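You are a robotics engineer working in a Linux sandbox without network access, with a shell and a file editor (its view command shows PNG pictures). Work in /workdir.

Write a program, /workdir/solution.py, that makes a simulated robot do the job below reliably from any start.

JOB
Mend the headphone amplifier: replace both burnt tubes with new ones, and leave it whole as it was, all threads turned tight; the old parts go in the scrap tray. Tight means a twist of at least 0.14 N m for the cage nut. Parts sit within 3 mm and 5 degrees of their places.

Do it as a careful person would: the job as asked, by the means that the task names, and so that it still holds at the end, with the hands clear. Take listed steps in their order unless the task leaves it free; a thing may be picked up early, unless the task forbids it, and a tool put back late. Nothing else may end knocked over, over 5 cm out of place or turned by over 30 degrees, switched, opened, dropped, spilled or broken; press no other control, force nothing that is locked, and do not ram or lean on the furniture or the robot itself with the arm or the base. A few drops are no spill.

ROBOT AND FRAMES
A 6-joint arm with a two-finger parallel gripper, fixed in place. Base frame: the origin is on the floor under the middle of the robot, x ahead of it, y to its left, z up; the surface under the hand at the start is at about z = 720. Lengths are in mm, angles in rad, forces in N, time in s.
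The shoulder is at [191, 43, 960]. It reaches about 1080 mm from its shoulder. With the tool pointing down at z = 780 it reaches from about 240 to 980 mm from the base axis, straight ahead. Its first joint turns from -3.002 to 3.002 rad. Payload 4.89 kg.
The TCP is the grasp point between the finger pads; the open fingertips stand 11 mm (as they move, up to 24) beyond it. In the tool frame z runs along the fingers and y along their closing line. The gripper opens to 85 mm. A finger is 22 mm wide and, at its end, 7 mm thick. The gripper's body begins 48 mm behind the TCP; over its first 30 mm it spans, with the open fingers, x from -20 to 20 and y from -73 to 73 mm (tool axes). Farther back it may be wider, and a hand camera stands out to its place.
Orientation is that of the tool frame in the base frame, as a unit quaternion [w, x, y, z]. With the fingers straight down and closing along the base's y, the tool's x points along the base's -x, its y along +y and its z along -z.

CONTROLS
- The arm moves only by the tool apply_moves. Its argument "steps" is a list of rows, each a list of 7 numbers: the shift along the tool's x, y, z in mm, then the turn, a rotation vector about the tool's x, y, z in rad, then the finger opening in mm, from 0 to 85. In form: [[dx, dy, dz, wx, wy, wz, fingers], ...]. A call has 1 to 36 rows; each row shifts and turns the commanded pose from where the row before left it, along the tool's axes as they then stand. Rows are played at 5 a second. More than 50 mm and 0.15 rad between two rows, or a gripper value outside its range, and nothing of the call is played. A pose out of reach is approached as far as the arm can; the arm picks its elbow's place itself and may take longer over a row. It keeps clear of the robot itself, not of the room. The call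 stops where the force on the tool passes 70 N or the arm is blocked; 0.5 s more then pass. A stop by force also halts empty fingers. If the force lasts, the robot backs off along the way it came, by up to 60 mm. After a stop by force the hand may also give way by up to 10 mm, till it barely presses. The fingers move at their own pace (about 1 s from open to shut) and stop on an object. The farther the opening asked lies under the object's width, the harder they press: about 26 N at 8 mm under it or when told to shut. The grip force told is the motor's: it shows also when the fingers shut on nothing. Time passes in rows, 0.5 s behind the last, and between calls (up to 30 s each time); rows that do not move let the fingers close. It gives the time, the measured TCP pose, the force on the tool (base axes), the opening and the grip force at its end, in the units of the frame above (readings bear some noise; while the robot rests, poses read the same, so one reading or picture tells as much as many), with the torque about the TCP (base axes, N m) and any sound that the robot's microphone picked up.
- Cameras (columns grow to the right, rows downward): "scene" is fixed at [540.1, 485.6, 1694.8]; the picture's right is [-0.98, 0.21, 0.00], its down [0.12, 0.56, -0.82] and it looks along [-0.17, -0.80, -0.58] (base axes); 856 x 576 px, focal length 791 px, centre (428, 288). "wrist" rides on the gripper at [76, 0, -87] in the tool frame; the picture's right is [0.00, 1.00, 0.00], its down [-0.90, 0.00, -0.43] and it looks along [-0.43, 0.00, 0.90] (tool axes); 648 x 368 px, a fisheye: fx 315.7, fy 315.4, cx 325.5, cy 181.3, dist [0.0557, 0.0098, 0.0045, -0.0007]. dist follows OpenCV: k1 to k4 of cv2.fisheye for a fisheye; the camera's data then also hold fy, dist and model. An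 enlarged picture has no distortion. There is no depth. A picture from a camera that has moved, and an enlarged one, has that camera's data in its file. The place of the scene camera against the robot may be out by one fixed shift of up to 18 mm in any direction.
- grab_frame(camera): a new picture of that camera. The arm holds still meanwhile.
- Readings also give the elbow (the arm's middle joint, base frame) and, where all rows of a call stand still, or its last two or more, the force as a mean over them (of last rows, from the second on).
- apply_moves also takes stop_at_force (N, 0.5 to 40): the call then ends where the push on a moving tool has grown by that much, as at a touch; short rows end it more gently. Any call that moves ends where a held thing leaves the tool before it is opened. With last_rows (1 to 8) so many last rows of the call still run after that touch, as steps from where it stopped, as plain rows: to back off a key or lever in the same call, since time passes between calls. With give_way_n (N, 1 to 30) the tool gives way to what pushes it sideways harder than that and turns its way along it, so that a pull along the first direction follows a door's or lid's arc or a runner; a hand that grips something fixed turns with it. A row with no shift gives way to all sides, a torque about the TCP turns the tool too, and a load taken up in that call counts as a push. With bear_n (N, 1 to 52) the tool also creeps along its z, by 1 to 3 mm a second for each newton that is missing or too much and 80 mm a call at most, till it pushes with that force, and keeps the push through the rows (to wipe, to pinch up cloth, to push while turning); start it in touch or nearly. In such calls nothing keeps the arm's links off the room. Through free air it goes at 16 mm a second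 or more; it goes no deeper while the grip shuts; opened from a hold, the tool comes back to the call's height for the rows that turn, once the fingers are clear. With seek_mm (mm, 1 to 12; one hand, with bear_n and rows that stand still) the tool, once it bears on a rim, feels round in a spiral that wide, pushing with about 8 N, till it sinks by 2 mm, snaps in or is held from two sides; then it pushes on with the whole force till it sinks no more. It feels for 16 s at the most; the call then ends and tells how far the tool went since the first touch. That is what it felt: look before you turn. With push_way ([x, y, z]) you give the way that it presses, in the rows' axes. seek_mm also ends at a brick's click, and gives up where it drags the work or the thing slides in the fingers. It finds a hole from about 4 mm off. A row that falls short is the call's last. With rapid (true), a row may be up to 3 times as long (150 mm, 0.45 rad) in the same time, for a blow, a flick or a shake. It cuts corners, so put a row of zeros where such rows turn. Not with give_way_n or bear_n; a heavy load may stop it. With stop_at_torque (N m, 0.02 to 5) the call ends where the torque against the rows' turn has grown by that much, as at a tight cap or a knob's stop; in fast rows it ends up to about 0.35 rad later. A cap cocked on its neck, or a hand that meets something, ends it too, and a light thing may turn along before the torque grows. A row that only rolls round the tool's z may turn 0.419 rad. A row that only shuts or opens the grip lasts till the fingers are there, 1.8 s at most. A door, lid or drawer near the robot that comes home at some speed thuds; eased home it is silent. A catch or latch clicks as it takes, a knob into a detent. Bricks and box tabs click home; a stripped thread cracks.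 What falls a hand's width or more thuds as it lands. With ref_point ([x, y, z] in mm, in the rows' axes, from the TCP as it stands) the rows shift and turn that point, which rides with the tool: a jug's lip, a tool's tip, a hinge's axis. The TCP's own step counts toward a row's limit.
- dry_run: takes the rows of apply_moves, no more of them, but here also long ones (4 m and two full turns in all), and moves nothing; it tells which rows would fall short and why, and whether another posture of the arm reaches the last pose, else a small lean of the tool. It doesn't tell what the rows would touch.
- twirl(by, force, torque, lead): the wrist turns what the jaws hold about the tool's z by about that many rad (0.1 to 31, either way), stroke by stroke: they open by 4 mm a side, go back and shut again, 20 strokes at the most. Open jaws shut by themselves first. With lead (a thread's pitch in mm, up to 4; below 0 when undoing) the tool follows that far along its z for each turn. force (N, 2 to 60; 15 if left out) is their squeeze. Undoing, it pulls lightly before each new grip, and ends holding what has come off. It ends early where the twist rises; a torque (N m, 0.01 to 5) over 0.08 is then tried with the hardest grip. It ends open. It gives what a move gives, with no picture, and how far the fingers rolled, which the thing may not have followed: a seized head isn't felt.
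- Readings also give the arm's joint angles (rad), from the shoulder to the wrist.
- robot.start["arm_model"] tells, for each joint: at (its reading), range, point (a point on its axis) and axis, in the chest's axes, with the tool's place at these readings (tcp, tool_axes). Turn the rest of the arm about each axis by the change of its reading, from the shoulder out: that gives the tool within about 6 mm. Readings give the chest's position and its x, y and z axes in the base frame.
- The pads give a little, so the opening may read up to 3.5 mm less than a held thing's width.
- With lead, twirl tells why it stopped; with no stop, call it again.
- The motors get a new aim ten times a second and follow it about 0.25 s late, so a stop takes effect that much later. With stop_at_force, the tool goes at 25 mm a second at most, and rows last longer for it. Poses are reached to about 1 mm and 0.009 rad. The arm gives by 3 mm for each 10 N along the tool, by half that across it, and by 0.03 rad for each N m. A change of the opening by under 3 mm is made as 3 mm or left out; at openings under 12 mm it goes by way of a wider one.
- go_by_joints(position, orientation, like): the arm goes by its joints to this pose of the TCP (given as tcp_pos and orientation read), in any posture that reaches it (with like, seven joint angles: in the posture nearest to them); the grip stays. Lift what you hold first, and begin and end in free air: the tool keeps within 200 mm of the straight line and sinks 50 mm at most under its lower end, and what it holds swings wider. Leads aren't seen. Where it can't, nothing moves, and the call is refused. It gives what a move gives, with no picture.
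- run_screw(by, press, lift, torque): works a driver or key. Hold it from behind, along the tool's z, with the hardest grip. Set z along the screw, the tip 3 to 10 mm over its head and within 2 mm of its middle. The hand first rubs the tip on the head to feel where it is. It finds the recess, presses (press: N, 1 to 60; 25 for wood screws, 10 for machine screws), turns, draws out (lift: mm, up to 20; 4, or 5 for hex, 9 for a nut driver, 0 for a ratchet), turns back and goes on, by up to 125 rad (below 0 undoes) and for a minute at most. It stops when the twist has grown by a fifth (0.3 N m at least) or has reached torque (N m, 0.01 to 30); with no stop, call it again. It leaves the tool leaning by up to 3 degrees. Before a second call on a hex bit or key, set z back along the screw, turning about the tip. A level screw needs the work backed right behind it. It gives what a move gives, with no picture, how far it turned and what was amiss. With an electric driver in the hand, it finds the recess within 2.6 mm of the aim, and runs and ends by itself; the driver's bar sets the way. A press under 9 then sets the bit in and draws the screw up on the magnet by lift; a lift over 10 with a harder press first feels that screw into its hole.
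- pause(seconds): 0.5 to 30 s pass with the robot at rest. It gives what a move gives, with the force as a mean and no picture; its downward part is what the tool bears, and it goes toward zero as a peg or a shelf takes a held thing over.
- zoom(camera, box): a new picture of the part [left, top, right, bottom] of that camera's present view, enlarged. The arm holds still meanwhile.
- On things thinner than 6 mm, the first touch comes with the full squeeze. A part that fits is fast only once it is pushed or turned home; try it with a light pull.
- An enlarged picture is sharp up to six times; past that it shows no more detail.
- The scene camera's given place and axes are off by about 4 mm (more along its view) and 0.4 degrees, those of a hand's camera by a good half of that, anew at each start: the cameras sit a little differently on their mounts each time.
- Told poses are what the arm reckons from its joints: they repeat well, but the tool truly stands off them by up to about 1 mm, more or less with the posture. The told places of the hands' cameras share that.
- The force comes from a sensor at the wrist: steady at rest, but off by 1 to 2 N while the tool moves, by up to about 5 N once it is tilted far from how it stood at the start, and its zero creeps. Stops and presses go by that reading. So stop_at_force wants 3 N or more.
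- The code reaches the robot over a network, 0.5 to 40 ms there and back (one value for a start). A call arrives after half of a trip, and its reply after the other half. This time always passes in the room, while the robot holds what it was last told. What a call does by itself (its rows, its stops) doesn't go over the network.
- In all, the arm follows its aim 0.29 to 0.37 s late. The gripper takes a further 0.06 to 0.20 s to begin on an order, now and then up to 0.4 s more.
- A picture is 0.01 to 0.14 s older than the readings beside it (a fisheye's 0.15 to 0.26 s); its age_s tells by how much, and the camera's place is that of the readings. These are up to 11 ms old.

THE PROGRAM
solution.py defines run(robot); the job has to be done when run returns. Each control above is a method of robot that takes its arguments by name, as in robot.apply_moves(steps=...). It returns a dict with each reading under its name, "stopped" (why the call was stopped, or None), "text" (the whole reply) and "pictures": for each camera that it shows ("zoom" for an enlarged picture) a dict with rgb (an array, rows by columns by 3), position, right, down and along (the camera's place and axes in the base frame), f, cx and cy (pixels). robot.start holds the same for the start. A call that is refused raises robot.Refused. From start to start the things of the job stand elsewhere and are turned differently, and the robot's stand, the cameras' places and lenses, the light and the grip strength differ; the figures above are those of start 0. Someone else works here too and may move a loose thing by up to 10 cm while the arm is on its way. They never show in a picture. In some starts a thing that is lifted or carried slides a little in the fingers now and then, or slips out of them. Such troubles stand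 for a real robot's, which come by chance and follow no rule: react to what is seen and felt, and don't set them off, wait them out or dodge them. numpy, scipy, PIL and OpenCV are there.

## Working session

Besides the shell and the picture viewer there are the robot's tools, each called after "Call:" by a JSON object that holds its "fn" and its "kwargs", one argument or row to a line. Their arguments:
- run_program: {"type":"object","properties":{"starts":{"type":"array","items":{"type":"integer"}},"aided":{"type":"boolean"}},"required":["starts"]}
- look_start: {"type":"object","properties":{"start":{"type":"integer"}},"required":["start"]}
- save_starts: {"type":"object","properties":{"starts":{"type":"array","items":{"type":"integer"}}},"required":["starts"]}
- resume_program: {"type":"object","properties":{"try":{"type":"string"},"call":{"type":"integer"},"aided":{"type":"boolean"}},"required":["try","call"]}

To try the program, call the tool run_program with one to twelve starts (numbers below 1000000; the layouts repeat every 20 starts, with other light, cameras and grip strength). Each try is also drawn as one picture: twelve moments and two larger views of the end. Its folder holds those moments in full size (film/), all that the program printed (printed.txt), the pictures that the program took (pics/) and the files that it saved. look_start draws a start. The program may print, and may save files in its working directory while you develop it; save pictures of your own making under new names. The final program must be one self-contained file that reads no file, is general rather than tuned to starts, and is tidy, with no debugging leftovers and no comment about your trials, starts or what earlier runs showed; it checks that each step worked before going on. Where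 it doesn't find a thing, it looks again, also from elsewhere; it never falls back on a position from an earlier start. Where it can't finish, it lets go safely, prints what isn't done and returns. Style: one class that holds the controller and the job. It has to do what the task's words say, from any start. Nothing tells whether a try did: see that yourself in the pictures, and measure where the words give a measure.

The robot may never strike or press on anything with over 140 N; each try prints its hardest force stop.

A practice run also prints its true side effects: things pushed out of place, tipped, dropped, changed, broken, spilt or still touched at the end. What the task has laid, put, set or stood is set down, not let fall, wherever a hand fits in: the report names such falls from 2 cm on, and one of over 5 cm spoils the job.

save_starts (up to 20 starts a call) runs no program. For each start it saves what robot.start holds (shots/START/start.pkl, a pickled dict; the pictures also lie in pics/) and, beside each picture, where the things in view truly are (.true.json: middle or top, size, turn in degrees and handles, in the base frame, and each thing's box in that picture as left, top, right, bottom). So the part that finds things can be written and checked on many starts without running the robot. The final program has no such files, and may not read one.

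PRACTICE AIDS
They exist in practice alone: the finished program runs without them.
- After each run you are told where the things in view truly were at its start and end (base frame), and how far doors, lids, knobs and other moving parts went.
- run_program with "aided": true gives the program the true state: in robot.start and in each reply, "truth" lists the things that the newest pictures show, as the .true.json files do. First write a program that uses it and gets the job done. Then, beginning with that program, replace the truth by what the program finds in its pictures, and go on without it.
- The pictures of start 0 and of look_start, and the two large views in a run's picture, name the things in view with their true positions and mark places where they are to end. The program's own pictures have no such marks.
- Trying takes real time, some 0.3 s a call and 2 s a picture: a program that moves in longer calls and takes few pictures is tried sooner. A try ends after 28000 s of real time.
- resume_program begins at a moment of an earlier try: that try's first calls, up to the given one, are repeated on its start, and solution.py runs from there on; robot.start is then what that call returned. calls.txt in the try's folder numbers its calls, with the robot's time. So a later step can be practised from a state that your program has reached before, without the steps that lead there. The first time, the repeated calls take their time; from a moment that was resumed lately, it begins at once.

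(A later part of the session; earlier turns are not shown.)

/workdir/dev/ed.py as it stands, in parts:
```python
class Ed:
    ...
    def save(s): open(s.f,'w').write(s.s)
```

View /workdir/runs/040_start444/film.png

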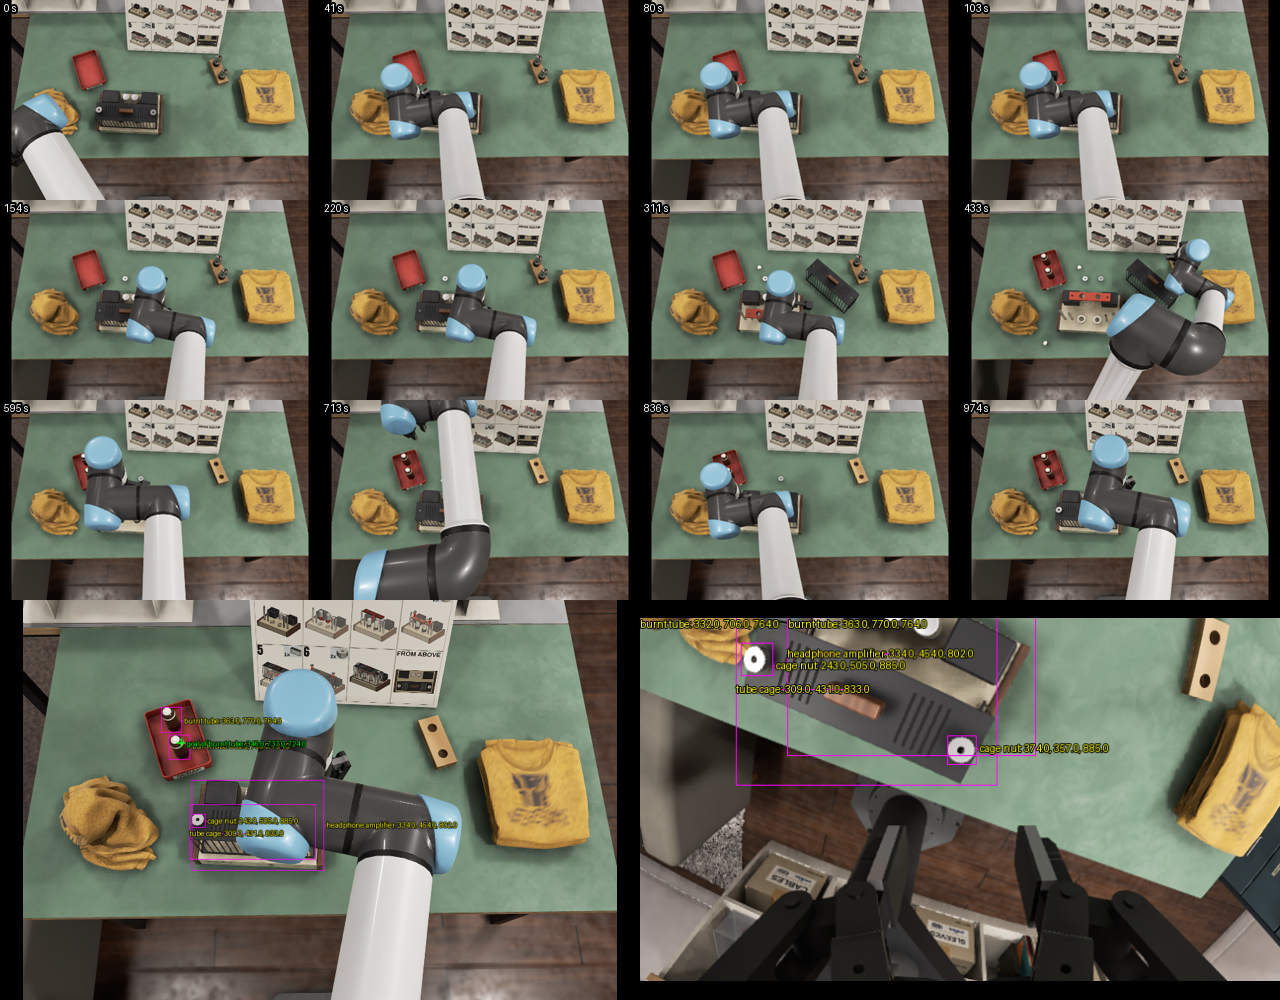

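View /workdir/runs/040_start439/film.png

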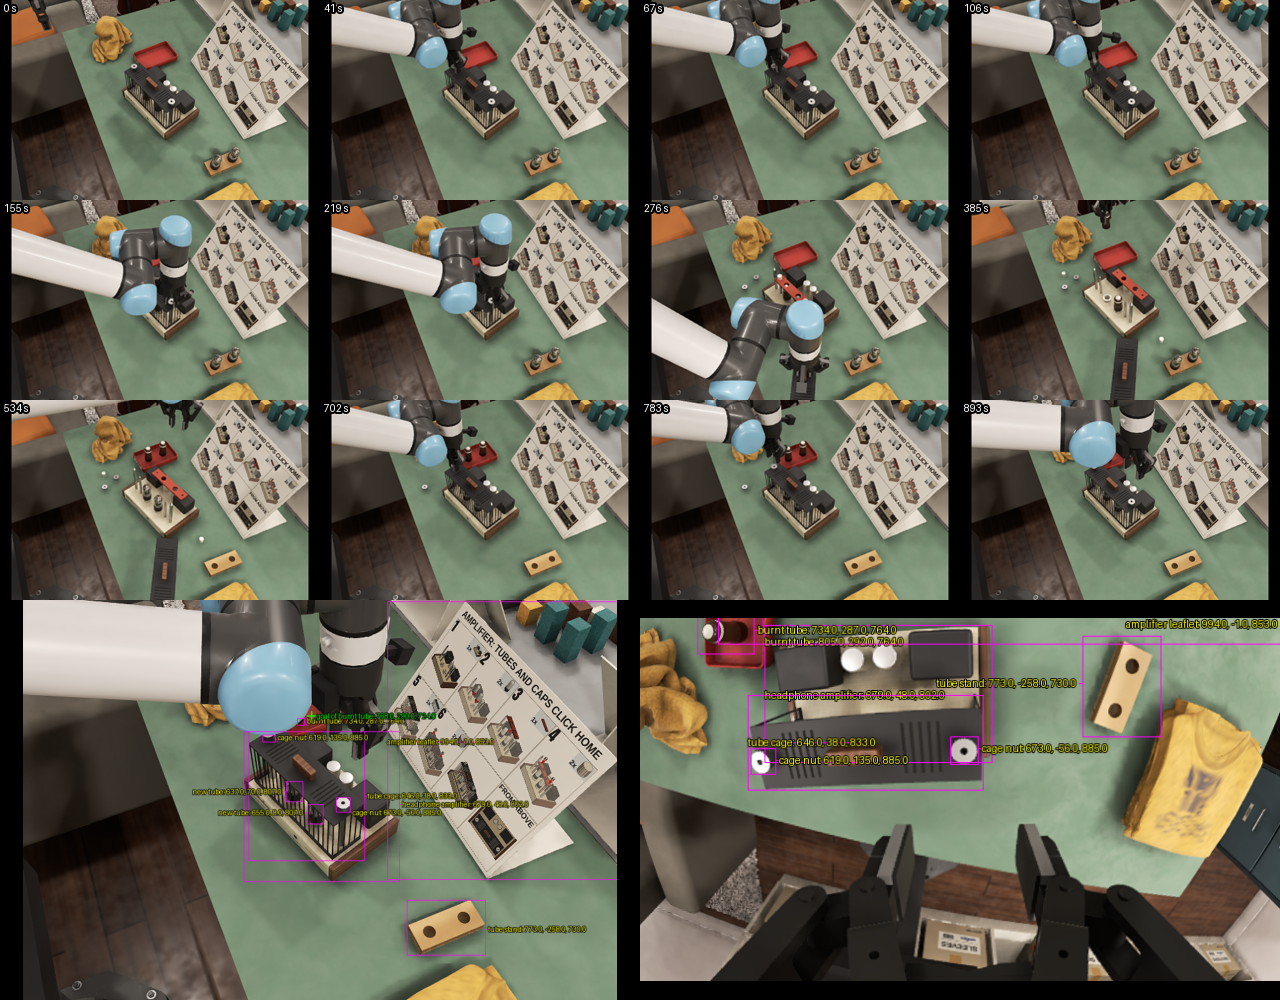

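```bash
cd /workdir/runs/040_start444 && ls pics/*.png | wc -l && ls pics/*.png | tr '\n' ' ' && echo && grep -n -i -E "grab_frame|zoom" calls.txt | awk '{print}' | cut -c1-110 | sed -n 1,140p
```

```text
103
pics/000_scene.png pics/000_wrist.png pics/004_wrist.png pics/006_wrist.png pics/009_wrist.png pics/011_wrist.png pics/014_zoom.png pics/016_zoom.png pics/019_zoom.png pics/021_wrist.png pics/023_zoom.png pics/082_wrist.png pics/089_zoom.png pics/092_wrist.png pics/094_zoom.png pics/146_wrist.png pics/153_zoom.png pics/155_wrist.png pics/157_zoom.png pics/166_wrist.png pics/173_zoom.png pics/175_wrist.png pics/178_zoom.png pics/184_wrist.png pics/191_zoom.png pics/193_wrist.png pics/195_zoom.png pics/204_wrist.png pics/211_zoom.png pics/213_wrist.png pics/215_zoom.png pics/221_wrist.png pics/228_zoom.png pics/230_wrist.png pics/232_zoom.png pics/239_wrist.png pics/247_wrist.png pics/249_zoom.png pics/255_wrist.png pics/263_wrist.png pics/265_zoom.png pics/274_wrist.png pics/276_zoom.png pics/286_zoom.png pics/288_wrist.png pics/290_zoom.png pics/296_wrist.png pics/299_zoom.png pics/305_zoom.png pics/307_wrist.png pics/309_zoom.png pics/318_wrist.png pics/320_zoom.png pics/323_zoom.png pics/326_zoom.png pics/327_zoom.png pics/329_wrist.png pics/331_zoom.png pics/340_wrist.png pics/342_zoom.png pics/348_zoom.png pics/350_wrist.png pics/352_zoom.png pics/360_wrist.png pics/363_zoom.png pics/369_zoom.png pics/371_wrist.png pics/373_zoom.png pics/381_wrist.png pics/382_zoom.png pics/389_zoom.png pics/392_zoom.png pics/395_zoom.png pics/396_zoom.png pics/398_wrist.png pics/400_zoom.png pics/410_wrist.png pics/412_wrist.png pics/414_wrist.png pics/416_wrist.png pics/418_zoom.png pics/420_zoom.png pics/422_zoom.png pics/424_zoom.png pics/434_wrist.png pics/442_wrist.png pics/444_wrist.png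 pics/446_wrist.png pics/448_wrist.png pics/450_zoom.png pics/452_zoom.png pics/454_zoom.png pics/456_zoom.png pics/458_wrist.png pics/461_zoom.png pics/468_wrist.png pics/470_zoom.png pics/518_zoom.png pics/520_wrist.png pics/522_zoom.png pics/530_wrist.png pics/532_zoom.png pics/577_zoom.png 
3:3 5.9 s grab_frame
5:5 8.6 s grab_frame
7:7 11.3 s grab_frame
9:9 13.9 s grab_frame
11:11 18.9 s zoom
13:13 23.4 s zoom
15:15 30.0 s zoom
17:17 32.7 s grab_frame
19:19 34.6 s zoom
64:64 120.2 s grab_frame
70:70 132.1 s zoom
72:72 136.7 s grab_frame
74:74 138.6 s zoom
118:118 225.2 s grab_frame
124:124 237.1 s zoom
126:126 240.8 s grab_frame
128:128 242.7 s zoom
136:136 260.4 s grab_frame
142:142 272.1 s zoom
144:144 275.8 s grab_frame
146:146 277.7 s zoom
152:152 288.1 s grab_frame
158:158 299.9 s zoom
160:160 303.7 s grab_frame
162:162 305.6 s zoom
170:170 317.8 s grab_frame
176:176 329.5 s zoom
178:178 332.8 s grab_frame
180:180 334.9 s zoom
186:186 344.3 s grab_frame
192:192 355.5 s zoom
194:194 358.7 s grab_frame
196:196 361.4 s zoom
202:202 374.1 s grab_frame
209:209 390.9 s grab_frame
211:211 393.6 s zoom
217:217 406.4 s grab_frame
224:224 424.0 s grab_frame
226:226 426.4 s zoom
234:234 441.9 s grab_frame
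236:236 444.0 s zoom
245:245 457.6 s zoom
247:247 462.4 s grab_frame
249:249 464.9 s zoom
255:255 478.2 s grab_frame
257:257 480.2 s zoom
263:263 490.5 s zoom
265:265 493.1 s grab_frame
267:267 495.1 s zoom
275:275 506.4 s grab_frame
277:277 508.3 s zoom
280:280 513.7 s zoom
283:283 517.0 s zoom
284:284 517.5 s zoom
286:286 520.8 s grab_frame
288:288 523.2 s zoom
296:296 535.3 s grab_frame
298:298 537.0 s zoom
304:304 546.9 s zoom
306:306 549.3 s grab_frame
308:308 551.7 s zoom
316:316 563.4 s grab_frame
318:318 565.0 s zoom
324:324 575.0 s zoom
326:326 577.9 s grab_frame
328:328 579.9 s zoom
336:336 592.3 s grab_frame
337:337 592.5 s zoom
343:343 602.5 s zoom
346:346 608.5 s zoom
349:349 611.9 s zoom
350:350 612.5 s zoom
352:352 614.9 s grab_frame
354:354 617.2 s zoom
363:363 634.4 s grab_frame
365:365 638.1 s grab_frame
367:367 641.9 s grab_frame
369:369 645.6 s grab_frame
371:371 647.9 s zoom
373:373 651.6 s zoom
375:375 655.5 s zoom
377:377 659.2 s zoom
386:386 696.5 s grab_frame
393:393 713.1 s grab_frame
395:395 716.7 s grab_frame
397:397 720.5 s grab_frame
399:399 724.2 s grab_frame
401:401 726.4 s zoom
403:403 730.1 s zoom
405:405 733.9 s zoom
407:407 737.6 s zoom
409:409 749.1 s grab_frame
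411:411 751.4 s zoom
418:418 769.8 s grab_frame
420:420 771.3 s zoom
466:466 858.1 s zoom
468:468 860.8 s grab_frame
470:470 863.2 s zoom
477:477 880.4 s grab_frame
479:479 882.1 s zoom
523:523 969.8 s zoom
```

```bash
cd /workdir && python3 -c "
from PIL import Image
n=['305_zoom','323_zoom','326_zoom','389_zoom','395_zoom','396_zoom']
W,H=520,380
m=Image.new('RGB',(W*3,H*2))
for i,k in enumerate(n):
    im=Image.open(f'runs/040_start444/pics/{k}.png').convert('RGB'); im.thumbnail((W,H))
    m.paste(im,((i%3)*W,(i//3)*H))
m.save('/tmp/check444.png')"
```

```text
(no output)
```

View /tmp/check444.png

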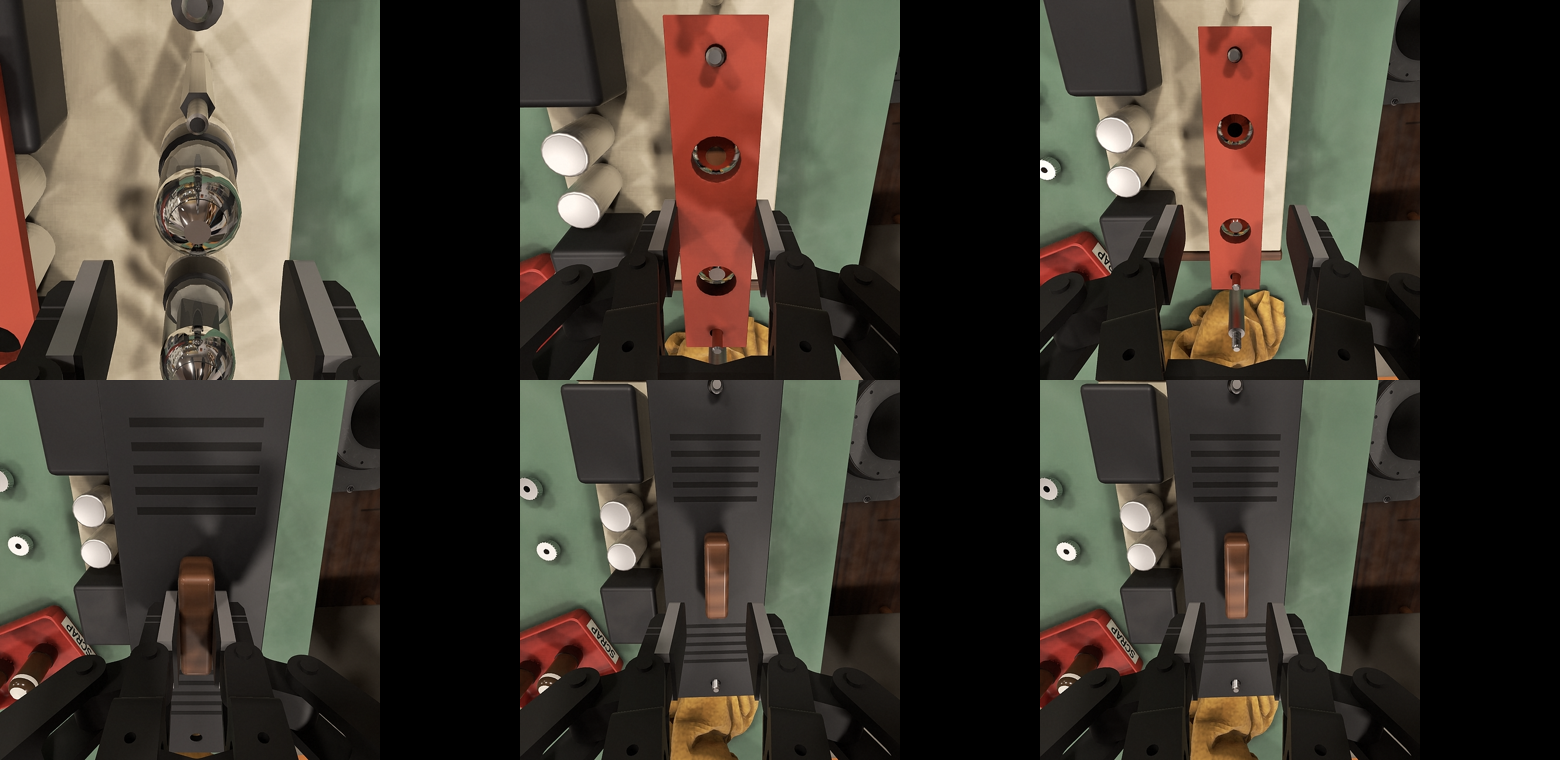

